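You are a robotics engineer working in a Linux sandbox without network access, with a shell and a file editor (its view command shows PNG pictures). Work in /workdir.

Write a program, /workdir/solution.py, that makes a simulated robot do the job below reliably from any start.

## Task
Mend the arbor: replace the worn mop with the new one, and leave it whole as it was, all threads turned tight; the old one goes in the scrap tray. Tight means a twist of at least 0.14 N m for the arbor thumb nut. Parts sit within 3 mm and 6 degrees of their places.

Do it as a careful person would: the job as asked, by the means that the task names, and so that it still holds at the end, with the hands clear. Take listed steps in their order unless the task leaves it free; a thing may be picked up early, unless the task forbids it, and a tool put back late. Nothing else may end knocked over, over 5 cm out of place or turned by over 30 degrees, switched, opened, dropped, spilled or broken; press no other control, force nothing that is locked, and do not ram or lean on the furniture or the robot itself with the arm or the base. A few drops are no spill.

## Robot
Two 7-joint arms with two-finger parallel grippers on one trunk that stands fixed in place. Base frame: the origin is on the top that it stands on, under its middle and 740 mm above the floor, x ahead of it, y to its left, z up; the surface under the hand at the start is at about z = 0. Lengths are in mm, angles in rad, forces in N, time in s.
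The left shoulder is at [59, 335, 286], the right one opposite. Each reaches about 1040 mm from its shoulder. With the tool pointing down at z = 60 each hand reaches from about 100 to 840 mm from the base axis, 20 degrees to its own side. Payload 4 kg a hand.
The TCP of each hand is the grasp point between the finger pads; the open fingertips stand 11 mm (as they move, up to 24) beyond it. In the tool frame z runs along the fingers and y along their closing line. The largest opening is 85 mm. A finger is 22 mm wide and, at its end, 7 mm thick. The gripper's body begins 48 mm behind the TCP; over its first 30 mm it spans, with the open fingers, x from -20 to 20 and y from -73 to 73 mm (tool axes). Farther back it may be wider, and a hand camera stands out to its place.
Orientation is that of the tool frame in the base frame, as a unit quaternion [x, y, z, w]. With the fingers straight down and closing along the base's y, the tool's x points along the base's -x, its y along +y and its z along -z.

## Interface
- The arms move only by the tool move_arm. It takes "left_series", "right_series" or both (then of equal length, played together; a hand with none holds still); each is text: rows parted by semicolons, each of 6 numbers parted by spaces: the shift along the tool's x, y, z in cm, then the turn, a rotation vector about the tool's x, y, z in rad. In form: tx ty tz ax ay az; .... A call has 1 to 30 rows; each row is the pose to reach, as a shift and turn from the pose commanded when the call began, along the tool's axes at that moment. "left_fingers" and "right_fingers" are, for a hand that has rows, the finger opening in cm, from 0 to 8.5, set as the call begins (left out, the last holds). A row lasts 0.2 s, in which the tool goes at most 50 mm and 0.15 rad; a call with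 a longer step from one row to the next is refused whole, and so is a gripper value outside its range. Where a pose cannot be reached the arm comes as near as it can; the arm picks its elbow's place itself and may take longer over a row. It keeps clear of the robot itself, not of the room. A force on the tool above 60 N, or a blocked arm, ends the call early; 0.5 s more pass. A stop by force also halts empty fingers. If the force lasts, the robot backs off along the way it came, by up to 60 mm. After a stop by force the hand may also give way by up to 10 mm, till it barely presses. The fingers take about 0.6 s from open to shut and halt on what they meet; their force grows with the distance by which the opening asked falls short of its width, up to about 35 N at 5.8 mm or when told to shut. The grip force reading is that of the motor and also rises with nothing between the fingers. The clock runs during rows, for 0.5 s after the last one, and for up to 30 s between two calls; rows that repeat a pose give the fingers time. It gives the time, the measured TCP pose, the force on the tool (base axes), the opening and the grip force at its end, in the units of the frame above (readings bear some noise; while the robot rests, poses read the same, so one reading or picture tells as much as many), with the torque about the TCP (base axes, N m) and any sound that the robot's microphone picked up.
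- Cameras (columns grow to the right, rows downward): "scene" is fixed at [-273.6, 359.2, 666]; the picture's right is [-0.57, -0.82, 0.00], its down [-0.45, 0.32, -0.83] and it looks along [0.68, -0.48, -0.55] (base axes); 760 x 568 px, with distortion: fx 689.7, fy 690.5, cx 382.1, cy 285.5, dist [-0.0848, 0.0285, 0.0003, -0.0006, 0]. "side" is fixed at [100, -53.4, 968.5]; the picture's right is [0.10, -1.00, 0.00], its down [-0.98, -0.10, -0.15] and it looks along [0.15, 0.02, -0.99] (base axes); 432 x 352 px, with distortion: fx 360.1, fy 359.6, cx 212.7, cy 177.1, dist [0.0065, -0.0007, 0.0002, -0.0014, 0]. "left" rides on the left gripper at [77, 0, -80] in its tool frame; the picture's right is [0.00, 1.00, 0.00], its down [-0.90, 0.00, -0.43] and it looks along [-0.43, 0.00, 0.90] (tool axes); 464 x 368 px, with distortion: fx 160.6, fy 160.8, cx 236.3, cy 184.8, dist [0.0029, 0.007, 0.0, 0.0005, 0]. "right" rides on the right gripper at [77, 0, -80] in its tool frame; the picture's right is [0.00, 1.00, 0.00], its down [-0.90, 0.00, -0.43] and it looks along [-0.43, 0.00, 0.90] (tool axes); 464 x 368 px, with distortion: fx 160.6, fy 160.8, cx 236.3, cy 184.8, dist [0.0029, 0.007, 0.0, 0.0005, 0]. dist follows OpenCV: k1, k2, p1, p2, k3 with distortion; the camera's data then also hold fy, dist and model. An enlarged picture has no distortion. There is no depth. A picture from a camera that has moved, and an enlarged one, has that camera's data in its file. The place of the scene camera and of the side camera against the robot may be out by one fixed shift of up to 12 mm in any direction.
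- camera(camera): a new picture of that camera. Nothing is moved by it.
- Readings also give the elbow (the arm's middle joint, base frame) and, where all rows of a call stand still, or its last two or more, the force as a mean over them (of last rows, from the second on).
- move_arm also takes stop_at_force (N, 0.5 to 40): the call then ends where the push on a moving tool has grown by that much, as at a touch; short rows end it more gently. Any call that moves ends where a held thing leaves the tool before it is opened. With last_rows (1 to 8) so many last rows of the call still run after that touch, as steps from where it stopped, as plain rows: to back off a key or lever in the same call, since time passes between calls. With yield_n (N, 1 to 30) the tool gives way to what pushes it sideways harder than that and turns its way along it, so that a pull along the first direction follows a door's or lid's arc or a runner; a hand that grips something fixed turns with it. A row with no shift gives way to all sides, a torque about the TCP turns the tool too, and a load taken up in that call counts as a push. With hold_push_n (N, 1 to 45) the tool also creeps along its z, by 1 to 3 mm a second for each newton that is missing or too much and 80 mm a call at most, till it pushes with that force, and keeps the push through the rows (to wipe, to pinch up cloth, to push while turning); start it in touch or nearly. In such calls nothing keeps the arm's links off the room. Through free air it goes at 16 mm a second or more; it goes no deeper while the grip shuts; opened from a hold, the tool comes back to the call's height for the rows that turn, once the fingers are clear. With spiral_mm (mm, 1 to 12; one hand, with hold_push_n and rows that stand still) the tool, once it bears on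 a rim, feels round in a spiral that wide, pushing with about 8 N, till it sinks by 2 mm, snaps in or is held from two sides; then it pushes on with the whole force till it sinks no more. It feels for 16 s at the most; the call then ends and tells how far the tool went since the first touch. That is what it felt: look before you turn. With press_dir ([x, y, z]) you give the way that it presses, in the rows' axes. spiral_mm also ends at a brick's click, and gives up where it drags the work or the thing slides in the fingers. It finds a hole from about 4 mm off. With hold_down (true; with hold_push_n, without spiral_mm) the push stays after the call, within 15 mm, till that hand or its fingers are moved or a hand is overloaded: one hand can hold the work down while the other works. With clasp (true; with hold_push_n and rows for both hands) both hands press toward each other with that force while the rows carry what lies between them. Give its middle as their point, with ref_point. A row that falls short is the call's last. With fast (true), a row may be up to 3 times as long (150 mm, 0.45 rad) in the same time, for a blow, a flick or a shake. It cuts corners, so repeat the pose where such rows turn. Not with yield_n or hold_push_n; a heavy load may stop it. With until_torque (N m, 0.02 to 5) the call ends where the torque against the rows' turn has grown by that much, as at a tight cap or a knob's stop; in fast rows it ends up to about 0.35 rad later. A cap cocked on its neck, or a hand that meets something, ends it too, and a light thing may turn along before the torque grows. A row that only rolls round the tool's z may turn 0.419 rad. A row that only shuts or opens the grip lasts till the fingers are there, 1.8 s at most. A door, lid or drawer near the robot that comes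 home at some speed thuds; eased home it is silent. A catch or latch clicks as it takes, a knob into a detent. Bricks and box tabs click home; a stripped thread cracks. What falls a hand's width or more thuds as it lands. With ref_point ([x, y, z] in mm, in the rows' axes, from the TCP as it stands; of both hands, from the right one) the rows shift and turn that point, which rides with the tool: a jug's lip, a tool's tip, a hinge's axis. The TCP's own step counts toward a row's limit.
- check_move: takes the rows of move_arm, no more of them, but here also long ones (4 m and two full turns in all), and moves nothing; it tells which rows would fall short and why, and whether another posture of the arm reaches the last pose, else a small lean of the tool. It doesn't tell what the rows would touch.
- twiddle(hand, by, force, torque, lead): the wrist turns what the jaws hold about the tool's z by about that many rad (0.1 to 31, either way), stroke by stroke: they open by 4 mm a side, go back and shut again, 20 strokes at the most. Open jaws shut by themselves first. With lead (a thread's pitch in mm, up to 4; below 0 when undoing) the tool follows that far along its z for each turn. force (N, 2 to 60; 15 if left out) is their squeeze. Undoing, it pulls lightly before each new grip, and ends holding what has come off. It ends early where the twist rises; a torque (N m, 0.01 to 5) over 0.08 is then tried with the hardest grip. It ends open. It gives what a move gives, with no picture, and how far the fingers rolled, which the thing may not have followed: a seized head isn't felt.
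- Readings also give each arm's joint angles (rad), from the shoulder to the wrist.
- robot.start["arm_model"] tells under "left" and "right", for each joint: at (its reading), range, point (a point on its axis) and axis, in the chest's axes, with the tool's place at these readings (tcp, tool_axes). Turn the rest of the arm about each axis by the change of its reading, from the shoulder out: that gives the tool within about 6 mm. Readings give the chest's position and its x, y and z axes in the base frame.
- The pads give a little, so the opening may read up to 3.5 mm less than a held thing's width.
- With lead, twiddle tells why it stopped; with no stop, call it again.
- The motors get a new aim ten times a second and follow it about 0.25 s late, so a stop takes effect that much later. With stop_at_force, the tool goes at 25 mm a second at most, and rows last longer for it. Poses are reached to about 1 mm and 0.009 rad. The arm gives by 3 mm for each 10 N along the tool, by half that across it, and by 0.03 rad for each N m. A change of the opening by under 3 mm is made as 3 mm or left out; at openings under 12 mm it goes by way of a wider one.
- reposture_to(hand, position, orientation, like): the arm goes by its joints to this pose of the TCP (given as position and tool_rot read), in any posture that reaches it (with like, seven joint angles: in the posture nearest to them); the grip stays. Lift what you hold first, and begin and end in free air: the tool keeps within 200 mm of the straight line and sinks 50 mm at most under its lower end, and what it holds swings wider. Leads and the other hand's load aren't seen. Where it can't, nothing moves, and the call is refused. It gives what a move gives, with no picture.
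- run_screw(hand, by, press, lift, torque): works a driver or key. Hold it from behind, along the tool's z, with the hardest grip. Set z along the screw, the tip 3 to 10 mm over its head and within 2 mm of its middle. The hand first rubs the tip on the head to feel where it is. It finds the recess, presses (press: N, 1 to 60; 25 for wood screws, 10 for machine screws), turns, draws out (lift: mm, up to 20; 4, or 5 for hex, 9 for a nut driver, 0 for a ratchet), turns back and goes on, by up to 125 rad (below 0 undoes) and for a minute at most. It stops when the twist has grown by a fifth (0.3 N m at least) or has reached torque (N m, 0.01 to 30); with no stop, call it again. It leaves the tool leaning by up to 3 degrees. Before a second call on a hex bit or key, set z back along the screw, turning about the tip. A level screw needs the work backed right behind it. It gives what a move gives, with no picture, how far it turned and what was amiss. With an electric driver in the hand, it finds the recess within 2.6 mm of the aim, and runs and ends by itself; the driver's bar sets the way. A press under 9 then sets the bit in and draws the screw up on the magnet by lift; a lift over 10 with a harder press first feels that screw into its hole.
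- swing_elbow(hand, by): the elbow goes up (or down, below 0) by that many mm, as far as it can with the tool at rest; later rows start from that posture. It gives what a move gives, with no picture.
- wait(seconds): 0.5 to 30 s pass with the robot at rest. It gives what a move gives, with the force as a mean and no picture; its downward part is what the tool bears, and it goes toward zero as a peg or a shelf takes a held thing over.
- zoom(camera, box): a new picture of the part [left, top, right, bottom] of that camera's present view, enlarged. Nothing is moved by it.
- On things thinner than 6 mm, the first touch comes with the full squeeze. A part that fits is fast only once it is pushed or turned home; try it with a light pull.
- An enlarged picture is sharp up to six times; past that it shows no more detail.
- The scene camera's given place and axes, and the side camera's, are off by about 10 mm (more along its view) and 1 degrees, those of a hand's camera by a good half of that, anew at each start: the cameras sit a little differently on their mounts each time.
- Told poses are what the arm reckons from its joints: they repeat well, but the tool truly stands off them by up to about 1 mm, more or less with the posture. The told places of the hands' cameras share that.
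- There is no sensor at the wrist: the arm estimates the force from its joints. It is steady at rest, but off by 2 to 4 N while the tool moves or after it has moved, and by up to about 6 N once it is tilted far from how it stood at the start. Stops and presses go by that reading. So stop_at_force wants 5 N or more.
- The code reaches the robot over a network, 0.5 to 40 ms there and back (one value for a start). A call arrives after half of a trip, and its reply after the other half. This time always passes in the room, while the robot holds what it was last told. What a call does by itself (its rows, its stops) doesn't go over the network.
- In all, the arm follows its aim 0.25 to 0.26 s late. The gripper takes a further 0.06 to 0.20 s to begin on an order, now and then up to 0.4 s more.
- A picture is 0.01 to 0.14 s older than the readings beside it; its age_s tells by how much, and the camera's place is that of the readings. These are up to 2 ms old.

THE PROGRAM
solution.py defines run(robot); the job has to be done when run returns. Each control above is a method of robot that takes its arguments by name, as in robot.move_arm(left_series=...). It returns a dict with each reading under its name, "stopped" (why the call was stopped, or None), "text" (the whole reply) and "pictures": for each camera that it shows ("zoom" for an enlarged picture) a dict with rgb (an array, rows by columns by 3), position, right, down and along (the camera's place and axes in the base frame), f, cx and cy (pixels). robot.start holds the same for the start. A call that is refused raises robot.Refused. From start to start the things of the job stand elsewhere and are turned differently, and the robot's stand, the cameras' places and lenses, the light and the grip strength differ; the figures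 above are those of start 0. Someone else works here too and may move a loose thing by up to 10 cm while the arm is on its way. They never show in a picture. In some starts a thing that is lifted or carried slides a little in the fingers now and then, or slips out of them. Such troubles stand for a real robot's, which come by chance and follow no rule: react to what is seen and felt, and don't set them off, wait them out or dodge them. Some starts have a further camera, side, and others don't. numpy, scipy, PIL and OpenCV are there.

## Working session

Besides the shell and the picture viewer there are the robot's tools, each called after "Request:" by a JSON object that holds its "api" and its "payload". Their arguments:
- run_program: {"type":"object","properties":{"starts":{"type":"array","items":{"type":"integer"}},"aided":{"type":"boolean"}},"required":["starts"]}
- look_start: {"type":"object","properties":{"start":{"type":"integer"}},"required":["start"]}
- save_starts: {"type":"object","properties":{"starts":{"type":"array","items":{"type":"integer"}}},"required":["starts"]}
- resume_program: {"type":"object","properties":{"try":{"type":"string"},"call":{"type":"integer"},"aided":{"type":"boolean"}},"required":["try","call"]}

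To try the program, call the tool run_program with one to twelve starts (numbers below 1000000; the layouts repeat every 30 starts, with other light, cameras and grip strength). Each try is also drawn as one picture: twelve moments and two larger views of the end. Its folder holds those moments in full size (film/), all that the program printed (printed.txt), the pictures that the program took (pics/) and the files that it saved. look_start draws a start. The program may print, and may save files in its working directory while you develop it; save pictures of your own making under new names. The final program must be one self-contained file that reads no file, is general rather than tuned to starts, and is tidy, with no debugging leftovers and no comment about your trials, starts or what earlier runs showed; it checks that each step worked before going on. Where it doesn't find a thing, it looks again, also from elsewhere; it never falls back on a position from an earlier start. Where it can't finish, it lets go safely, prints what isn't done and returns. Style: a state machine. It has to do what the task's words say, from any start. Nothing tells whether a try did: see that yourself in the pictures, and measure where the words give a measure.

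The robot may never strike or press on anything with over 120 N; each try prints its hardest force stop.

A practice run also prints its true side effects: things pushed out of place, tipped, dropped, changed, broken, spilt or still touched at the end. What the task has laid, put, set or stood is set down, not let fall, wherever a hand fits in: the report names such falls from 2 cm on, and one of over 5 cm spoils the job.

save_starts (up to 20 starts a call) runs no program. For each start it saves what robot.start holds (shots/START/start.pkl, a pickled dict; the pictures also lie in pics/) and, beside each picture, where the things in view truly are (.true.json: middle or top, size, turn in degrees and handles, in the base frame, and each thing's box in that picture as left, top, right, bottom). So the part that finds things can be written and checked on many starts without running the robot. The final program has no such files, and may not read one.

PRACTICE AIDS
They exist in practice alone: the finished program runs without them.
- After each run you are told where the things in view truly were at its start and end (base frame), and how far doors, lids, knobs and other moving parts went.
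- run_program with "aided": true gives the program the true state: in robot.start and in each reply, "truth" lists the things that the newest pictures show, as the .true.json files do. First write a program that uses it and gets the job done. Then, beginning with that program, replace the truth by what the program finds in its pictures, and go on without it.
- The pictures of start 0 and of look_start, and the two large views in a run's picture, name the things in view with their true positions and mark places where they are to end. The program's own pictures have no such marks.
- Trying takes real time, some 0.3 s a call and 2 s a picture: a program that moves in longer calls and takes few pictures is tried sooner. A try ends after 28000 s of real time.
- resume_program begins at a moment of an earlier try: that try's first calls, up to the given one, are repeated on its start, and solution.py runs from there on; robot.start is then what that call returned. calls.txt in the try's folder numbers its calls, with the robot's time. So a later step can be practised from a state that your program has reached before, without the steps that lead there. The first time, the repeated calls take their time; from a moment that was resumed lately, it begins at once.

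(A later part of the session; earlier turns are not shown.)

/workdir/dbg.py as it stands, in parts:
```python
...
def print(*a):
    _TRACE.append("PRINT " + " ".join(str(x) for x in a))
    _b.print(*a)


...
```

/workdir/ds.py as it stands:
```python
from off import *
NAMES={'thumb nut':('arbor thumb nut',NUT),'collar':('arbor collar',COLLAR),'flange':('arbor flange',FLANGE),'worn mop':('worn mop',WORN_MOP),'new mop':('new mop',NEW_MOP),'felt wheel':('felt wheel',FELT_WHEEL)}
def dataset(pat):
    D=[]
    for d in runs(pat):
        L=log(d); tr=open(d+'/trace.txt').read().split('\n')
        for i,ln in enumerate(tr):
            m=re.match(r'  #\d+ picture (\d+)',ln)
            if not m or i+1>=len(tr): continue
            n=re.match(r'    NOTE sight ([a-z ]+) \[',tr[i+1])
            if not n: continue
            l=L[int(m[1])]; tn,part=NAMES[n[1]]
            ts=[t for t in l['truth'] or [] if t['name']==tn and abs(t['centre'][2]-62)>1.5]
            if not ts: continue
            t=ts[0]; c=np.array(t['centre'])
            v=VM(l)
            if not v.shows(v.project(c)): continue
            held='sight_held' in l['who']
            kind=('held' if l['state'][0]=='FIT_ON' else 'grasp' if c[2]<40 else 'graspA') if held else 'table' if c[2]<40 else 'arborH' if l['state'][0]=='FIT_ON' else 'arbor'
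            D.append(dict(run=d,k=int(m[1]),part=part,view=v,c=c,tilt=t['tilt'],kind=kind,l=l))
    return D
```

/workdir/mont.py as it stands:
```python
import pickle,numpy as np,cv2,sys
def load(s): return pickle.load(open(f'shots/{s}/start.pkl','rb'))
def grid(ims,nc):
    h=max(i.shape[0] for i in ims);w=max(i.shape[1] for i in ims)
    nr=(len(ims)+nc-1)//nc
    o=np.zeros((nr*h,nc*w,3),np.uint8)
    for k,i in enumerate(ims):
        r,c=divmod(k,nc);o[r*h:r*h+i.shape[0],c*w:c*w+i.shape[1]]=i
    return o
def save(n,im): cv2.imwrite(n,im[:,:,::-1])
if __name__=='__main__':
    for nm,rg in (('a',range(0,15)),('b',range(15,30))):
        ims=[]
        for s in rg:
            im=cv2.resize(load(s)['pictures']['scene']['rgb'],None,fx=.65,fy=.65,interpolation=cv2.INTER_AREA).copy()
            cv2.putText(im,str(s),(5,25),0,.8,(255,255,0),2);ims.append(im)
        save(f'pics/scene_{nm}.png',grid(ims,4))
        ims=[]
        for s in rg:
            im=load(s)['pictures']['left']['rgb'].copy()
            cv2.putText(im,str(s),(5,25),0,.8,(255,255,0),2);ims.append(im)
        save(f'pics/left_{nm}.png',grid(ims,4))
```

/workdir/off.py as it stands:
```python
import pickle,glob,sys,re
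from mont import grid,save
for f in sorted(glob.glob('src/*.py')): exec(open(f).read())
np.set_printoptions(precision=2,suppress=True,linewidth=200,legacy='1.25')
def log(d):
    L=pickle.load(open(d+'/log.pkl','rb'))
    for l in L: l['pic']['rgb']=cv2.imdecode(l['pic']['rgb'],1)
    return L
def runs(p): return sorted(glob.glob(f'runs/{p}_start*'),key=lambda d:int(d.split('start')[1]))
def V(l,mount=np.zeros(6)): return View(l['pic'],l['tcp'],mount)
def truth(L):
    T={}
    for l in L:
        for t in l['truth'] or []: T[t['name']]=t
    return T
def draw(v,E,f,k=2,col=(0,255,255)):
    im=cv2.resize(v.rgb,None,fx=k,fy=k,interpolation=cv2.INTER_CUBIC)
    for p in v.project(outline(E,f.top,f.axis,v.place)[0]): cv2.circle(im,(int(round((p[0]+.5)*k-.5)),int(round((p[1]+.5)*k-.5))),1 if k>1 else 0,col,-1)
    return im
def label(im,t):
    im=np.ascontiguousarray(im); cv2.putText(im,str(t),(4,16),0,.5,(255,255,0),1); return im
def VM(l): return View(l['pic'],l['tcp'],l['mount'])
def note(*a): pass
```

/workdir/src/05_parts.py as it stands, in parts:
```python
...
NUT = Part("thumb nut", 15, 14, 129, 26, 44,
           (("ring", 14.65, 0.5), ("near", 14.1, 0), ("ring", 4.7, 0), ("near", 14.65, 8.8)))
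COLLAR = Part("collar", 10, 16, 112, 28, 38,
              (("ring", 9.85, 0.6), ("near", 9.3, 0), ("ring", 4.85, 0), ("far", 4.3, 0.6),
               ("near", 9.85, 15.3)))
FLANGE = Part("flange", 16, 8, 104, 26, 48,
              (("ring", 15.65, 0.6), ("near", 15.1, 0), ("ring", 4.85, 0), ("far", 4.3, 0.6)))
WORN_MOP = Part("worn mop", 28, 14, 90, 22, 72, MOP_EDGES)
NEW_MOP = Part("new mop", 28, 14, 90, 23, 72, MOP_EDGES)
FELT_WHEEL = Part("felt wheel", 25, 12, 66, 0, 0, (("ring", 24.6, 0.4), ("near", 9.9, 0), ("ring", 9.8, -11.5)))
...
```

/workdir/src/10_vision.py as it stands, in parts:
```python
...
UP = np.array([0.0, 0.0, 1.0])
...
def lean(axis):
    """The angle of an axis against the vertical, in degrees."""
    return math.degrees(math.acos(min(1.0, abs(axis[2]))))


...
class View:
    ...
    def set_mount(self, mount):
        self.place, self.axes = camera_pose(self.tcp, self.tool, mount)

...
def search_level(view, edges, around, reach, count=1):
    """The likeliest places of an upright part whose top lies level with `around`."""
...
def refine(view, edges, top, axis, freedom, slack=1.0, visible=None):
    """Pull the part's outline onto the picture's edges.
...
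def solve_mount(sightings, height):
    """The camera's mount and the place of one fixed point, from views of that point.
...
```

```bash
cd /workdir; for r in 004 005 006 007 008; do echo "== $r"; grep -n twiddle runs/${r}_start9/calls.txt | cut -c1-200; ls runs/${r}_start9; done; cat runs/008_start9/printed.txt | cut -c1-260 | tail -50
```

```text
== 004
29:29 88.3 s twiddle
31:31 159.6 s twiddle
33:33 222.4 s twiddle
35:35 301.7 s twiddle
calls.txt
film
film.png
log.pkl
pics
printed.txt
solution.py
== 005
29:29 88.3 s twiddle
31:31 159.6 s twiddle
33:33 222.4 s twiddle
calls.txt
film
film.png
log.pkl
pics
printed.txt
solution.py
== 006
29:29 88.3 s twiddle
31:31 159.6 s twiddle
33:33 222.4 s twiddle
calls.txt
film
film.png
log.pkl
pics
printed.txt
solution.py
== 007
29:29 88.3 s twiddle
31:31 159.6 s twiddle
33:33 222.4 s twiddle
calls.txt
film
film.png
log.pkl
pics
printed.txt
solution.py
== 008
29:29 88.3 s twiddle
31:31 159.6 s twiddle
33:33 222.4 s twiddle
calls.txt
film
film.png
log.pkl
pics
printed.txt
solution.py
move_arm {'left_fingers': 4.8} t 391.8 [226.9 -32.  200.4] rot [-0.11 -0.46  0.23] F [2.1, 0.5, -1.0] M [0.0, 0.41, -0.04] gap 48.1 0.0 j7 1.827 | None []
move_arm {} t 393.2 [ 364.  -115.4  199.1] rot [0.23 0.   0.  ] F [2.8, 0.4, 1.6] M [-0.1, 0.72, 0.02] gap 48.1 0.0 j7 2.011 | None []
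move_arm {} t 395.2 [ 363.3 -115.7   26.3] rot [-0.34  0.23  0.  ] F [1.8, 0.3, 0.1] M [-0.08, 0.26, -0.01] gap 48.1 0.1 j7 1.936 | None []
move_arm {'left_fingers': 0.0} t 396.8 [ 363.5 -115.7   26.3] rot [-0.34  0.23  0.  ] F [1.9, 0.3, 0.1] M [-0.06, 0.29, -0.02] gap 30.8 39.4 j7 1.936 | None []
move_arm {} t 398.3 [ 363.6 -116.3  200.6] rot [0.11 0.   0.  ] F [1.9, 0.0, 0.5] M [0.06, 0.46, -0.03] gap 30.8 39.5 j7 2.0 | None []
move_arm {} t 400.3 [229.3 -32.7 170.3] rot [0. 0. 0.] F [0.0, 0.3, -0.7] M [-0.08, 0.27, -0.13] gap 30.8 39.6 j7 1.819 | None []
   TRUTH [(' arbor', [228.0, -32.0, 70.0], -105.0, 0), ('flange', [230.0, -33.0, 148.0], -105.0, 0)]
move_arm {'stop_at_force': 6} t 401.9 [229.2 -32.5 166.1] rot [0.11 0.   0.  ] F [1.5, 1.4, -0.2] M [-0.02, 0.29, 0.08] gap 30.8 39.7 j7 1.815 | stopped in row 5 (left hand): the force on the tool changed by as much as was asked; the commanded pose now lies on
   TRUTH [(' arbor', [228.0, -32.0, 70.0], -105.0, 0), ('flange', [230.0, -33.0, 144.0], -105.0, 0)]
move_arm {'left_fingers': 4.8} t 402.8 [229.2 -32.6 166. ] rot [0.11 0.   0.  ] F [1.5, 1.2, -0.5] M [-0.03, 0.28, 0.06] gap 48.1 0.0 j7 1.815 | None []
   TRUTH [(' arbor', [228.0, -32.0, 70.0], -105.0, 0), ('flange', [330.0, -62.0, 4.0], -133.0, 180)]
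move_arm {} t 403.5 [227.9 -31.1 200.7] rot [ 0.   -0.11  0.  ] F [0.9, 0.8, -0.8] M [-0.11, 0.19, -0.1] gap 48.1 0.0 j7 1.838 | None []
move_arm {'left_fingers': 4.0} t 404.4 [227.9 -31.2 200.4] rot [ 0.   -0.11  0.  ] F [0.5, 1.3, -0.8] M [-0.23, 0.18, -0.14] gap 40.0 0.0 j7 1.838 | None []
move_arm {} t 406.3 [350.3 -41.7 199.4] rot [ 0.   -0.11 -0.11] F [1.3, 1.0, 0.3] M [-0.1, 0.41, -0.1] gap 40.0 0.2 j7 2.054 | None []
move_arm {} t 408.3 [350.8 -41.5  30.4] rot [-0.57  0.34  0.23] F [-2.0, -1.2, 9.7] M [-0.2, 0.3, 0.01] gap 40.5 1.4 j7 1.977 | None []
move_arm {'left_fingers': 0.0} t 409.2 [352.8 -41.5  32.5] rot [-0.57  0.23  0.11] F [1.3, -0.5, 11.5] M [-0.24, 0.37, -0.03] gap 18.9 39.6 j7 1.979 | None []
move_arm {} t 411.2 [351.2 -40.5 192.5] rot [0.46 0.   0.11] F [3.1, -0.4, 0.8] M [-0.08, 0.61, 0.04] gap 18.9 40.0 j7 2.058 | None []
move_arm {} t 413.1 [227.7 -31.4 172.1] rot [0.   0.34 0.11] F [0.5, -0.9, 1.1] M [0.15, 0.19, 0.15] gap 18.9 40.3 j7 1.813 | None []
   TRUTH [(' arbor', [228.0, -32.0, 70.0], -105.0, 0), ('collar', [231.0, -32.0, 150.0], -160.0, 11)]
move_arm {'stop_at_force': 6} t 414.3 [227.8 -31.3 171.8] rot [0.11 0.34 0.11] F [0.5, -0.5, 1.5] M [0.13, 0.07, 0.11] gap 18.9 40.5 j7 1.812 | stopped in row 4 (left hand): the force on the tool changed by as much as was asked; the commanded pose now lies on 
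   TRUTH [(' arbor', [228.0, -32.0, 70.0], -105.0, 0), ('collar', [231.0, -32.0, 149.0], -160.0, 11)]
move_arm {'left_fingers': 4.0} t 415.4 [227.8 -31.3 171.7] rot [0.11 0.34 0.11] F [0.5, -0.5, 1.2] M [0.1, 0.08, 0.12] gap 39.6 0.1 j7 1.812 | None []
   TRUTH [(' arbor', [228.0, -32.0, 70.0], -105.0, 0), ('collar', [423.0, 3.0, 11.0], 33.0, 164)]
move_arm {} t 416.1 [227.7 -31.3 200.7] rot [-0.34 -0.11 -0.34] F [2.1, -0.1, -0.9] M [0.07, 0.34, 0.02] gap 39.6 0.1 j7 1.836 | None []
move_arm {'left_fingers': 4.5} t 417.0 [227.7 -31.3 200.7] rot [-0.34 -0.23 -0.34] F [2.1, -0.1, -1.0] M [0.08, 0.33, 0.02] gap 44.9 0.0 j7 1.836 | None []
move_arm {} t 419.1 [349.6  39.7 200.4] rot [0.11 0.11 0.11] F [2.3, -0.4, 0.8] M [-0.02, 0.47, 0.04] gap 44.9 0.1 j7 2.187 | None []
move_arm {} t 421.8 [350.3  40.3  26.4] rot [0.   0.11 0.11] F [0.6, 1.3, 0.2] M [-0.29, 0.04, -0.05] gap 44.9 0.1 j7 2.051 | None []
move_arm {'left_fingers': 0.0} t 422.9 [350.6  39.9  26.4] rot [-0.34 -0.23  0.11] F [2.6, 0.3, 0.6] M [-0.02, 0.45, 0.04] gap 29.2 40.1 j7 2.047 | None []
move_arm {} t 425.0 [349.7  38.7 199.5] rot [ 0.23  0.   -0.46] F [1.7, 2.0, 0.2] M [-0.42, 0.49, 0.02] gap 29.2 39.8 j7 2.19 | None []
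move_arm {} t 428.7 [228.3 -31.9 199.1] rot [  0.42  -0.28 119.9 ] F [0.4, 0.0, -0.5] M [0.13, 0.03, 0.0] gap 29.2 39.3 j7 -0.079 | None []
move_arm {} t 433.0 [228.1 -32.6 200.2] rot [  0.13  -0.38 -89.59] F [1.2, -0.8, 1.1] M [-0.07, 0.36, 0.07] gap 29.2 40.2 j7 -2.477 | None []
move_arm {} t 435.1 [228.9 -31.8 172.4] rot [ -0.13   0.25 -90.16] F [1.2, 0.4, 0.2] M [-0.08, 0.37, 0.17] gap 29.2 40.1 j7 -2.431 | None []
move_arm {'stop_at_force': 6} t 438.4 [228.4 -31.9 162.6] rot [  0.     0.13 -89.6 ] F [3.0, 0.3, 1.4] M [0.01, 0.67, 0.11] gap 29.2 39.9 j7 -2.429 | stopped in row 14 (left hand): the force on the tool changed by as much as was asked; the commanded pose now l
   TRUTH []
move_arm {'hold_push_n': 5} t 440.5 [228.2 -31.8 162.4] rot [  -0.15   -0.   -134.72] F [1.8, 3.2, 4.6] M [-0.06, 0.35, 0.13] gap 29.2 39.5 j7 -1.752 | None []
   TRUTH []
move_arm {'hold_push_n': 5} t 442.6 [228.1 -31.6 162.2] rot [  -0.     -0.18 -179.66] F [4.1, 4.3, 5.3] M [0.02, 0.6, -0.04] gap 29.2 39.6 j7 -1.068 | None []
   TRUTH []
move_arm {'hold_push_n': 5} t 444.7 [228.3 -31.4 162.1] rot [  0.     0.15 135.18] F [2.4, 2.0, 3.9] M [0.09, 0.31, -0.02] gap 29.2 40.0 j7 -0.379 | None []
   TRUTH []
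move_arm {'hold_push_n': 5} t 446.8 [228.7 -31.1 161.9] rot [-0.25  0.13 90.16] F [2.3, 3.1, 6.1] M [0.03, 0.21, 0.19] gap 29.2 39.5 j7 0.298 | None []
   TRUTH []
move_arm {'hold_push_n': 5} t 448.9 [229.  -31.2 161.8] rot [-0.24 -0.12 45.18] F [2.9, 2.1, 3.1] M [-0.01, 0.22, 0.08] gap 29.2 39.6 j7 0.97 | None []
   TRUTH []
move_arm {'hold_push_n': 5} t 451.0 [229.1 -31.4 161.6] rot [-0.23 -0.46  0.46] F [4.9, 1.4, 4.0] M [0.19, 0.45, -0.09] gap 29.2 40.0 j7 1.618 | None []
   TRUTH []
move_arm {} t 452.3 [229.1 -31.4 161.6] rot [-0.23 -0.46  0.46] F [5.7, -0.9, -5.2] M [0.1, 0.4, -0.08] gap 29.2 39.7 j7 1.618 | None []
   TRUTH []
move_arm {} t 453.0 [229.1 -31.4 161.6] rot [-0.23 -0.46  0.57] F [5.3, 0.3, -0.4] M [0.14, 0.41, -0.08] gap 29.2 39.8 j7 1.616 | None []
   TRUTH []
```

```bash
cd /workdir; cut -c1-230 runs/009_start9/printed.txt | grep -v TRUTH | tail -62; echo; grep -n -A3 twiddle runs/004_start9/printed.txt | cut -c1-420 | head -30
```

```text
wait {'seconds': 0.5} t 22.7 [228.6 -31.9 155.1] rot [-0.38  0.25 89.84] F [0.5, -0.6, 1.3] M [0.14, 0.29, 0.05] gap 28.8 39.9 j7 0.483 | None []
[ 76.47  -0.23 -80.36] [-0.43 -0.    0.9 ] [-0.  1.  0.]
 -0.06 yaw 93.0 [228.6 -31.9 155.1] [0.8, 0.7, 1.0] Mz -0.17 nut -102.0 [228.0, -32.0, 136.0] base -105.0 None []
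 -0.06 yaw 96.3 [228.6 -31.9 155.1] [1.1, 0.1, 0.1] Mz -0.32 nut -99.0 [228.0, -32.0, 136.0] base -105.0 None []
 -0.06 yaw 99.6 [228.7 -31.9 155.1] [1.5, -0.6, 0.1] Mz -0.18 nut -95.0 [228.0, -32.0, 136.0] base -105.0 None []
 -0.06 yaw 103.2 [228.7 -31.9 155.1] [2.7, 1.9, -0.2] Mz -0.11 nut -92.0 [228.0, -32.0, 136.0] base -105.0 None []
 -0.06 yaw 106.8 [228.8 -31.9 155.1] [1.7, 3.5, -1.1] Mz 0.09 nut -88.0 [228.0, -32.0, 136.0] base -105.0 None []
 -0.06 yaw 110.2 [228.8 -31.9 155.2] [2.6, 2.9, 0.7] Mz -0.26 nut -85.0 [228.0, -32.0, 136.0] base -105.0 None []
 -0.06 yaw 113.8 [228.9 -31.9 155.2] [3.2, 2.8, 0.2] Mz -0.12 nut -81.0 [228.0, -32.0, 136.0] base -105.0 None []
 -0.06 yaw 117.1 [228.9 -31.9 155.2] [4.4, 3.0, 0.7] Mz -0.02 nut -78.0 [228.0, -32.0, 136.0] base -105.0 None []
 -0.06 yaw 120.8 [229.  -31.9 155.2] [2.7, 2.6, -0.2] Mz -0.23 nut -74.0 [228.0, -32.0, 136.0] base -105.0 None []
 -0.06 yaw 124.2 [229.  -31.9 155.2] [0.3, 1.8, -0.7] Mz 0.03 nut -71.0 [228.0, -32.0, 136.0] base -105.0 None []
 -0.06 yaw 127.8 [229.  -31.9 155.2] [3.8, 3.8, 0.8] Mz 0.0 nut -68.0 [228.0, -32.0, 136.0] base -105.0 None []
 -0.06 yaw 131.1 [229.  -31.8 155.2] [2.6, 2.7, 0.3] Mz -0.04 nut -64.0 [228.0, -32.0, 136.0] base -105.0 None []
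 -0.60 yaw 165.5 [229.1 -31.5 155.3] [1.9, 1.1, 0.8] Mz 0.03 nut -30.0 [228.0, -32.0, 136.0] base -105.0 None []
  0.40 yaw 142.7 [229.  -31.7 155.2] [3.5, 2.1, 1.4] Mz 0.08 nut -53.0 [228.0, -32.0, 136.0] base -105.0 None []
  0.06 yaw 139.1 [229.  -31.8 155.2] [3.7, 2.1, 0.6] Mz 0.1 nut -56.0 [228.0, -32.0, 136.0] base -105.0 None []
  0.06 yaw 135.7 [228.9 -31.8 155.2] [2.4, 2.7, 0.4] Mz -0.07 nut -60.0 [228.0, -32.0, 136.0] base -105.0 None []
  0.06 yaw 132.5 [228.9 -31.9 155.2] [2.0, 3.5, 0.7] Mz 0.08 nut -63.0 [228.0, -32.0, 136.0] base -105.0 None []
  0.06 yaw 128.8 [228.9 -31.9 155.1] [2.6, 3.1, 1.1] Mz -0.03 nut -66.0 [228.0, -32.0, 136.0] base -105.0 None []
  0.06 yaw 125.5 [228.8 -31.9 155.1] [3.1, 3.0, 1.2] Mz -0.05 nut -70.0 [228.0, -32.0, 136.0] base -105.0 None []
  0.06 yaw 121.8 [229.  -32.3 155. ] [1.9, 3.3, 0.9] Mz -0.01 nut -73.0 [228.0, -32.0, 136.0] base -105.0 None []
  0.06 yaw 118.6 [229.  -32.3 155. ] [3.7, 2.3, 0.9] Mz 0.12 nut -77.0 [228.0, -32.0, 136.0] base -105.0 None []
  0.06 yaw 115.1 [228.9 -32.3 155. ] [2.8, 3.7, -1.0] Mz 0.11 nut -80.0 [228.0, -32.0, 136.0] base -105.0 None []
  0.06 yaw 111.8 [228.9 -32.3 155. ] [2.5, 3.9, -0.5] Mz 0.19 nut -83.0 [228.0, -32.0, 136.0] base -105.0 None []
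  0.06 yaw 108.2 [228.9 -32.4 155. ] [2.5, 3.6, 0.8] Mz 0.03 nut -87.0 [228.0, -32.0, 136.0] base -105.0 None []
  0.06 yaw 104.7 [228.9 -32.4 154.9] [3.4, 1.5, -1.1] Mz 0.1 nut -90.0 [228.0, -32.0, 136.0] base -105.0 None []
  0.06 yaw 101.6 [228.9 -32.4 154.9] [1.8, -0.3, -0.9] Mz 0.13 nut -93.0 [228.0, -32.0, 136.0] base -105.0 None []
  0.06 yaw 97.9 [228.8 -32.4 154.9] [1.2, -1.0, 0.4] Mz 0.26 nut -97.0 [228.0, -32.0, 136.0] base -105.0 None []
  0.06 yaw 94.8 [228.8 -32.4 154.9] [-0.5, -0.7, -0.4] Mz 0.27 nut -100.0 [228.0, -32.0, 136.0] base -105.0 None []
  0.06 yaw 91.5 [228.7 -32.3 154.9] [0.2, -0.5, 0.0] Mz 0.28 nut -103.0 [228.0, -32.0, 136.0] base -105.0 None []
  0.06 yaw 88.3 [228.7 -32.3 154.9] [-0.3, 0.2, 1.1] Mz 0.39 nut -105.0 [228.0, -32.0, 136.0] base -105.0 None []
  0.06 yaw 85.1 [228.6 -32.2 154.9] [-0.2, 1.1, -0.5] Mz 0.53 nut -105.0 [228.0, -32.0, 136.0] base -105.0 None []
  0.06 yaw 81.2 [228.6 -32.1 154.8] [2.5, 3.0, -0.4] Mz 0.43 nut -105.0 [228.0, -32.0, 136.0] base -105.0 None []
  0.06 yaw 77.8 [228.3 -32.6 154.8] [0.8, -0.1, -0.7] Mz 0.19 nut -105.0 [228.0, -32.0, 136.0] base -105.0 None []
  0.06 yaw 74.2 [228.3 -32.3 154.8] [1.5, -0.3, -0.3] Mz 0.14 nut -105.0 [228.0, -32.0, 136.0] base -105.0 None []
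  0.06 yaw 70.6 [228.2 -32.4 154.8] [-0.1, 0.6, -1.9] Mz 0.23 nut -105.0 [228.0, -32.0, 136.0] base -105.0 None []
  0.06 yaw 67.2 [228.2 -32.3 154.8] [0.4, 0.8, 0.5] Mz 0.09 nut -105.0 [228.0, -32.0, 136.0] base -105.0 None []
  0.06 yaw 63.3 [228.2 -32.2 154.8] [0.8, 0.2, -0.2] Mz 0.01 nut -105.0 [228.0, -32.0, 136.0] base -105.0 None []
  0.06 yaw 60.4 [228.1 -32.3 154.8] [0.5, 0.1, 0.7] Mz 0.14 nut -105.0 [228.0, -32.0, 136.0] base -105.0 None []
  0.06 yaw 57.5 [228.4 -31.9 154.8] [0.1, 1.9, 0.5] Mz 0.4 nut -105.0 [228.0, -32.0, 136.0] base -105.0 None []
  0.06 yaw 53.7 [228.1 -32.3 154.8] [1.3, 1.5, 0.1] Mz 0.46 nut -105.0 [228.0, -32.0, 136.0] base -105.0 None []
 -0.06 yaw 56.5 [228.2 -32.4 154.8] [0.8, 1.1, -0.7] Mz -0.02 nut -105.0 [228.0, -32.0, 136.0] base -105.0 None []
 -0.06 yaw 59.5 [228.2 -32.4 154.8] [1.8, -1.0, 0.1] Mz -0.3 nut -105.0 [228.0, -32.0, 136.0] base -105.0 None []
 -0.06 yaw 62.9 [228.3 -32.4 154.8] [2.0, 1.1, -0.1] Mz -0.23 nut -102.0 [228.0, -32.0, 136.0] base -105.0 None []
move_arm {} t 91.1 [228.3 -32.4 154.8] rot [-0.12  0.24 63.03] F [2.1, 0.3, -2.9] M [-0.21, 0.29, -0.16] gap 28.8 39.3 j7 0.89 | None []
move_arm {} t 92.5 [228.3 -32.4 154.8] rot [-0.12  0.24 63.09] F [2.1, 0.2, -6.5] M [-0.2, 0.29, -0.14] gap 28.8 39.5 j7 0.89 | None []
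move_arm {} t 93.8 [228.3 -32.4 154.8] rot [-0.12  0.24 63.09] F [2.1, 0.1, -9.9] M [-0.21, 0.27, -0.11] gap 28.8 40.3 j7 0.888 | None []
move_arm {} t 95.1 [228.3 -32.4 154.8] rot [-0.24  0.24 63.18] F [2.1, -0.1, -13.2] M [-0.24, 0.28, -0.07] gap 28.8 39.5 j7 0.887 | None []
move_arm {} t 96.4 [228.3 -32.4 154.8] rot [-0.24  0.24 63.18] F [2.2, -0.2, -15.3] M [-0.24, 0.28, -0.05] gap 28.8 39.4 j7 0.888 | None []
move_arm {} t 97.7 [228.3 -32.4 155. ] rot [-0.12  0.36 63.34] F [2.6, -0.9, -17.3] M [-0.23, 0.29, -0.03] gap 28.8 40.2 j7 0.887 | None []
move_arm {} t 99.0 [228.1 -32.4 156.1] rot [-0.12  0.36 63.34] F [2.8, -0.5, -17.7] M [-0.09, 0.37, 0.03] gap 28.8 39.7 j7 0.887 | None []
move_arm {} t 100.3 [228.3 -32.2 157.3] rot [ 0.    0.24 63.34] F [2.2, -1.1, -20.9] M [-0.09, 0.29, 0.01] gap 28.8 39.5 j7 0.887 | None []
move_arm {} t 101.6 [228.4 -32.1 158.3] rot [ 0.    0.24 63.34] F [1.7, -1.9, -20.5] M [-0.14, 0.27, -0.03] gap 28.8 40.3 j7 0.887 | None []

17:twiddle {'hand': 'left', 'by': -12, 'force': 25, 'lead': -1.25} t 88.3 [228.4 -31.2 157.2] rot [   1.26   -0.   -123.53] F [0.6, 0.4, -0.3] M [0.03, 0.1, -0.17] gap 43.9 0.0 j7 -1.932 | None ['fingers rolled: -12.008', 'strokes: 6']
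18-[('polishing arbor', [228.0, -32.0, 70.0], -105.0), ('arbor flange', [228.0, -32.0, 108.0], -105.0), ('arbor collar', [228.0, -32.0, 120.0], -105.0), ('arbor thumb nut', [228.0, -32.0, 138.0], -139.0), ('arbor leaflet', [538.0, -28.0, 133.0], -80.0)]
19:twiddle {'hand': 'left', 'by': -12, 'force': 25, 'lead': -1.25} t 159.6 [228.5 -31.8 159.6] rot [   1.44    1.76 -156.08] F [1.5, 0.1, 1.1] M [0.04, 0.37, 0.06] gap 43.9 0.2 j7 -1.438 | None ['fingers rolled: -12.008', 'strokes: 5']
20-[('polishing arbor', [228.0, -32.0, 70.0], -105.0), ('arbor flange', [228.0, -32.0, 108.0], -105.0), ('arbor collar', [228.0, -32.0, 120.0], -105.0), ('arbor thumb nut', [228.0, -32.0, 141.0], -171.0), ('arbor leaflet', [538.0, -28.0, 133.0], -80.0)]
21:twiddle {'hand': 'left', 'by': -12, 'force': 25, 'lead': -1.25} t 222.4 [228.  -31.6 162.3] rot [  1.53  -0.24 -45.54] F [1.1, -0.5, -0.4] M [0.08, 0.25, -0.09] gap 44.4 0.0 j7 -3.068 | None ['fingers rolled: -11.345', 'strokes: 5']
22-[('polishing arbor', [228.0, -32.0, 70.0], -105.0), ('arbor flange', [228.0, -32.0, 108.0], -105.0), ('arbor collar', [228.0, -32.0, 120.0], -105.0), ('arbor thumb nut', [228.0, -32.0, 143.0], 119.0), ('arbor leaflet', [538.0, -28.0, 133.0], -80.0)]
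23:twiddle {'hand': 'left', 'by': -12, 'force': 25, 'lead': -1.25} t 301.7 [227.2 -32.1 164.1] rot [   2.26    1.78 -159.  ] F [2.6, 0.0, 0.2] M [-0.07, 0.49, 0.05] gap 44.4 0.1 j7 -1.466 | it turns too hard, or the strokes slip, at about 0.57 N m ['fingers rolled: -7.662', 'strokes: 8', 'stopped: it turns too hard, or the strokes slip, at about 0.57 N m']
24-[('polishing arbor', [228.0, -32.0, 70.0], -105.0), ('arbor flange', [228.0, -32.0, 108.0], -105.0), ('arbor collar', [228.0, -32.0, 120.0], -105.0), ('arbor thumb nut', [228.0, -32.0, 143.0], -58.0), ('arbor leaflet', [538.0, -28.0, 133.0], -80.0)]
```

```bash
cd /workdir; cat > t12.py <<'EOF'
from ds import *
import off
D=[e for e in dataset('015') if e['tilt']<1]
LOGS={d:log(d) for d in runs('015')}
def recal(E):
    out={}
    for d,L in LOGS.items():
        C=[l for l in L if 'calibrate' in l['who'] and 'map_from' not in l['who']][:6]
        c=np.array([t for t in C[0]['truth'] if t['name']=='arbor thumb nut'][0]['centre'])
        top=c+[0,0,7.]; S=[]; mount=C[-1]['mount']
        for l in C:
            v=V(l,mount); f=search_level(v,E,top,6)[0]
            for s in(1.5,1.): f=refine(v,E,f.top,UP,(8,8,15,0),s)
            S.append((v,v.axes@(f.top-v.place)))
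        m,t,miss=solve_mount(S,143.); out[d]=m
    return out
def evaluate(models,mounts,parts=None):
  for part in parts or (NUT,COLLAR,FLANGE,WORN_MOP,NEW_MOP,FELT_WHEEL):
    E_=models.get(part,part.edges); row=[]
    for kind in ('table','arbor','arborH','grasp','graspA','held'):
        E=[e for e in D if e['part'] is part and e['kind']==kind and not (part is NUT and kind.startswith('arbor') and e['c'][2]!=136)]
        if not E: continue
        R=[]
        for e in E:
            top=e['c']+[0,0,part.height/2]; v=e['view']; v.set_mount(mounts[e['run']])
            g=search_level(v,E_,top,4)[0]
            f=refine(v,E_,g.top,UP,(8,8,10,0),1.2); ray=f.top-v.place; p=v.place+ray*(top[2]-v.place[2])/ray[2]
            fl=refine(v,E_,g.top,UP,(8,8,10,.3),1.2)
            R.append([f.top[2]-top[2],*(v.tool.T@(p-top))[:2],f.score,lean(fl.axis),fl.top[2]-top[2]])
        R=np.array(R); m=R.mean(0); s=R.std(0)
        print('%-10s %-6s n%2d dz %5.2f+-%.2f  x %5.2f+-%.2f y %5.2f+-%.2f score %.2f min %.2f | lean %.1f dz %5.2f+-%.2f'%(part.name,kind,len(E),m[0],s[0],m[1],s[1],m[2],s[2],m[3],R[:,3].min(),m[4],m[5],s[5]))
if __name__=='__main__':
    mop=(("ring",4.3,0),("ring",9.95,0),("ring",14.9,0),("ring",19.9,0),("far",27.05,0))
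    M={NUT:(("ring",14.9,.1),("near",14.15,0),("ring",4.35,0),("near",14.9,8.8)),
       COLLAR:(("ring",10,.6),("near",9.4,0),("ring",4.9,0),("far",4.4,.6),("near",10,15.3)),
       FLANGE:(("ring",15.9,.6),("near",15.3,0),("ring",4.9,0),("far",4.45,.6)),
       WORN_MOP:mop,NEW_MOP:mop,FELT_WHEEL:(("ring",25,.4),("near",10,0),("ring",10,-11.5))}
    mounts=recal(M[NUT]); 
    for d in mounts: print(d,mounts[d][:3],np.degrees(mounts[d][3:]),'| old',LOGS[d][-1]['mount'][:3],np.degrees(LOGS[d][-1]['mount'][3:]))
    evaluate(M,mounts)
EOF
time python t12.py
```

```text
runs/015_start0 [-2.48  5.9   0.83] [-0.3  -0.78  0.35] | old [-2.44  5.49  1.64] [-0.43 -0.85  0.3 ]
runs/015_start1 [ 3.23  0.06 -2.64] [ 0.64 -0.09 -0.05] | old [ 2.84  0.08 -1.78] [ 0.63 -0.03 -0.05]
runs/015_start2 [-1.86 -1.89 -4.07] [0.38 0.26 0.4 ] | old [-2.03 -2.18 -2.99] [0.28 0.22 0.34]
runs/015_start3 [3.7  4.97 5.2 ] [-0.41 -0.32  0.55] | old [3.47 4.84 6.24] [-0.44 -0.35  0.53]
runs/015_start4 [ 1.99  0.12 12.5 ] [ 0.01 -0.57 -0.15] | old [ 2.05 -0.18 13.37] [-0.1  -0.67 -0.2 ]
runs/015_start5 [  9.91   2.61 -11.1 ] [ 0.15 -0.02 -0.04] | old [  9.72   2.28 -10.09] [ 0.04 -0.06 -0.08]
runs/015_start6 [-1.38 -0.19  7.15] [-0.31 -0.05 -0.25] | old [-1.55 -0.33  7.92] [-0.37 -0.05 -0.27]
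runs/015_start7 [-3.74 -1.74 -8.32] [-0.23 -0.44  0.5 ] | old [-3.8  -2.12 -7.29] [-0.36 -0.5   0.45]
thumb nut  table  n19 dz  1.52+-0.55  x  0.11+-0.54 y -0.21+-0.58 score 0.81 min 0.77 | lean 0.9 dz  1.66+-0.36
thumb nut  arbor  n 8 dz  0.63+-0.15  x  0.28+-0.27 y  0.06+-0.45 score 0.81 min 0.79 | lean 0.3 dz  0.61+-0.13
thumb nut  grasp  n 8 dz  0.14+-0.23  x  0.08+-0.43 y -0.21+-0.76 score 0.75 min 0.71 | lean 0.7 dz  0.09+-0.33
thumb nut  graspA n 8 dz -0.12+-0.15  x  0.44+-0.25 y  0.12+-0.50 score 0.72 min 0.68 | lean 0.4 dz -0.24+-0.13
thumb nut  held   n13 dz -0.50+-0.28  x  0.51+-0.79 y  0.07+-0.43 score 0.69 min 0.65 | lean 0.6 dz -0.65+-0.41
collar     table  n16 dz  0.94+-0.22  x -0.34+-0.41 y  0.08+-0.53 score 0.86 min 0.81 | lean 0.3 dz  0.99+-0.23
collar     arbor  n15 dz  0.39+-0.19  x -0.21+-0.43 y  0.04+-0.46 score 0.73 min 0.70 | lean 0.3 dz  0.33+-0.18
collar     arborH n16 dz  0.56+-0.20  x -0.26+-0.48 y -0.16+-0.21 score 0.74 min 0.70 | lean 0.4 dz  0.62+-0.21
collar     grasp  n 8 dz  0.99+-0.10  x -0.61+-0.37 y -0.16+-0.67 score 0.64 min 0.53 | lean 0.3 dz  1.05+-0.11
collar     graspA n 8 dz  0.21+-0.22  x -0.17+-0.46 y  0.01+-0.56 score 0.49 min 0.38 | lean 0.6 dz  0.14+-0.23
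collar     held   n13 dz  0.49+-0.32  x -0.57+-0.57 y  0.22+-0.54 score 0.63 min 0.55 | lean 0.3 dz  0.52+-0.30
flange     table  n18 dz  0.87+-0.16  x -0.17+-0.49 y  0.12+-0.62 score 0.89 min 0.87 | lean 0.3 dz  0.72+-0.28
flange     arbor  n16 dz  1.06+-1.08  x -0.08+-0.52 y  0.03+-0.44 score 0.71 min 0.58 | lean 2.5 dz  0.08+-1.62
flange     arborH n15 dz  0.62+-0.40  x -0.14+-0.58 y  0.02+-0.31 score 0.66 min 0.59 | lean 6.5 dz  2.26+-2.09
flange     grasp  n 9 dz  0.61+-0.13  x -0.26+-0.50 y  0.01+-0.55 score 0.84 min 0.81 | lean 2.9 dz -1.51+-0.34
flange     graspA n 8 dz  0.60+-0.28  x -0.00+-0.33 y  0.09+-0.56 score 0.66 min 0.64 | lean 3.6 dz -1.83+-0.27
flange     held   n 7 dz  0.87+-0.35  x -0.15+-0.73 y -0.06+-0.43 score 0.75 min 0.70 | lean 2.2 dz -0.99+-0.44
worn mop   table  n 8 dz  0.80+-0.36  x -0.32+-0.35 y -0.14+-0.46 score 0.67 min 0.52 | lean 0.6 dz  1.28+-0.56
worn mop   arbor  n 8 dz  0.19+-0.45  x -0.30+-0.39 y -0.03+-0.57 score 0.64 min 0.62 | lean 0.5 dz  0.24+-0.45
worn mop   graspA n 4 dz -0.32+-0.33  x -0.62+-0.38 y  0.11+-0.48 score 0.57 min 0.54 | lean 1.9 dz  1.46+-0.24
new mop    table  n12 dz  0.98+-0.28  x -0.32+-0.32 y -0.01+-0.31 score 0.72 min 0.66 | lean 0.3 dz  0.96+-0.28
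new mop    arbor  n 8 dz  2.08+-0.32  x -0.44+-0.46 y -0.13+-0.38 score 0.66 min 0.60 | lean 0.5 dz  2.32+-0.33
new mop    arborH n 8 dz  2.00+-0.20  x -0.36+-0.47 y -0.13+-0.37 score 0.72 min 0.66 | lean 0.8 dz  1.92+-0.33
new mop    grasp  n 6 dz -0.20+-0.26  x -0.19+-0.33 y -0.06+-0.31 score 0.76 min 0.74 | lean 0.9 dz -0.77+-0.22
new mop    held   n 5 dz  0.01+-0.22  x -0.58+-0.46 y  0.17+-0.46 score 0.73 min 0.71 | lean 0.8 dz -0.27+-0.36
felt wheel arborH n 8 dz  0.65+-0.45  x  0.21+-0.34 y -0.14+-0.46 score 0.64 min 0.59 | lean 2.6 dz -0.43+-0.46
real	0m14.400s
user	0m13.926s
sys	0m0.640s
```

```bash
cd /workdir; cat > t13.py <<'EOF'
import re,glob,sys,ast,math
import numpy as np
from off import runs
for d in runs(sys.argv[1]):
    out=[];ref=None;last=None
    for ln in open(d+'/trace.txt'):
        if ln.startswith('STATE'): st=ln.split(None,2)[1:]; continue
        m=re.match(r"  #(\d+) t[\d.]+ (\w*) .*?(\[[-\d., ]+\]) yaw ([-\d.]+) lean ([\d.]+).* gap ([\d.]+) ([\d.]+).*(\[\('.*\)\])",ln)
        if not m: continue
        if float(m[7])<15: ref=None; continue
        tcp=np.array(eval(m[3])); t=eval(m[8]); nm={'thumb nut':'nut','collar':'col','flange':'fla','worn mop':'wor','new mop':'new'}[st[1].strip()]
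        t=[x for x in t if x[0]==nm]
        if not t: continue
        o=np.array(t[0][1])-tcp; a=math.radians(float(m[4])); o=np.array([-(o[0]*math.cos(a)+o[1]*math.sin(a)),-o[0]*math.sin(a)+o[1]*math.cos(a),-o[2]])
        if ref is None: ref=(o,t[0][3]); last=o
        if np.linalg.norm(o-last)>2.2 and st[0] in('LIFT','FIT_ON','SET_DOWN'): out.append((m[1],st[0],nm,(o-ref[0]).round(1).tolist(),t[0][3],m[5])); last=o
    print(d,out)
EOF
python t13.py 015
```

```text
runs/015_start0 [('96', 'SET_DOWN', 'nut', [1.5, 1.6, 0.8], 0, '0.0'), ('114', 'SET_DOWN', 'col', [1.1, 0.3, -2.3], 0, '0.1'), ('185', 'FIT_ON', 'new', [-5.4, 0.2, 0.0], 1, '0.1')]
runs/015_start1 []
runs/015_start2 [('185', 'FIT_ON', 'new', [-5.5, 0.8, 1.4], 0, '0.2'), ('265', 'FIT_ON', 'col', [-0.2, -0.5, -3.0], 1, '0.4')]
runs/015_start3 []
runs/015_start4 []
runs/015_start5 [('124', 'SET_DOWN', 'col', [0.3, 0.2, -2.3], 0, '0.1')]
runs/015_start6 [('185', 'FIT_ON', 'new', [-3.1, -1.2, -0.4], 1, '0.1')]
runs/015_start7 [('185', 'FIT_ON', 'new', [-2.7, 0.1, 1.1], 1, '0.1')]
```

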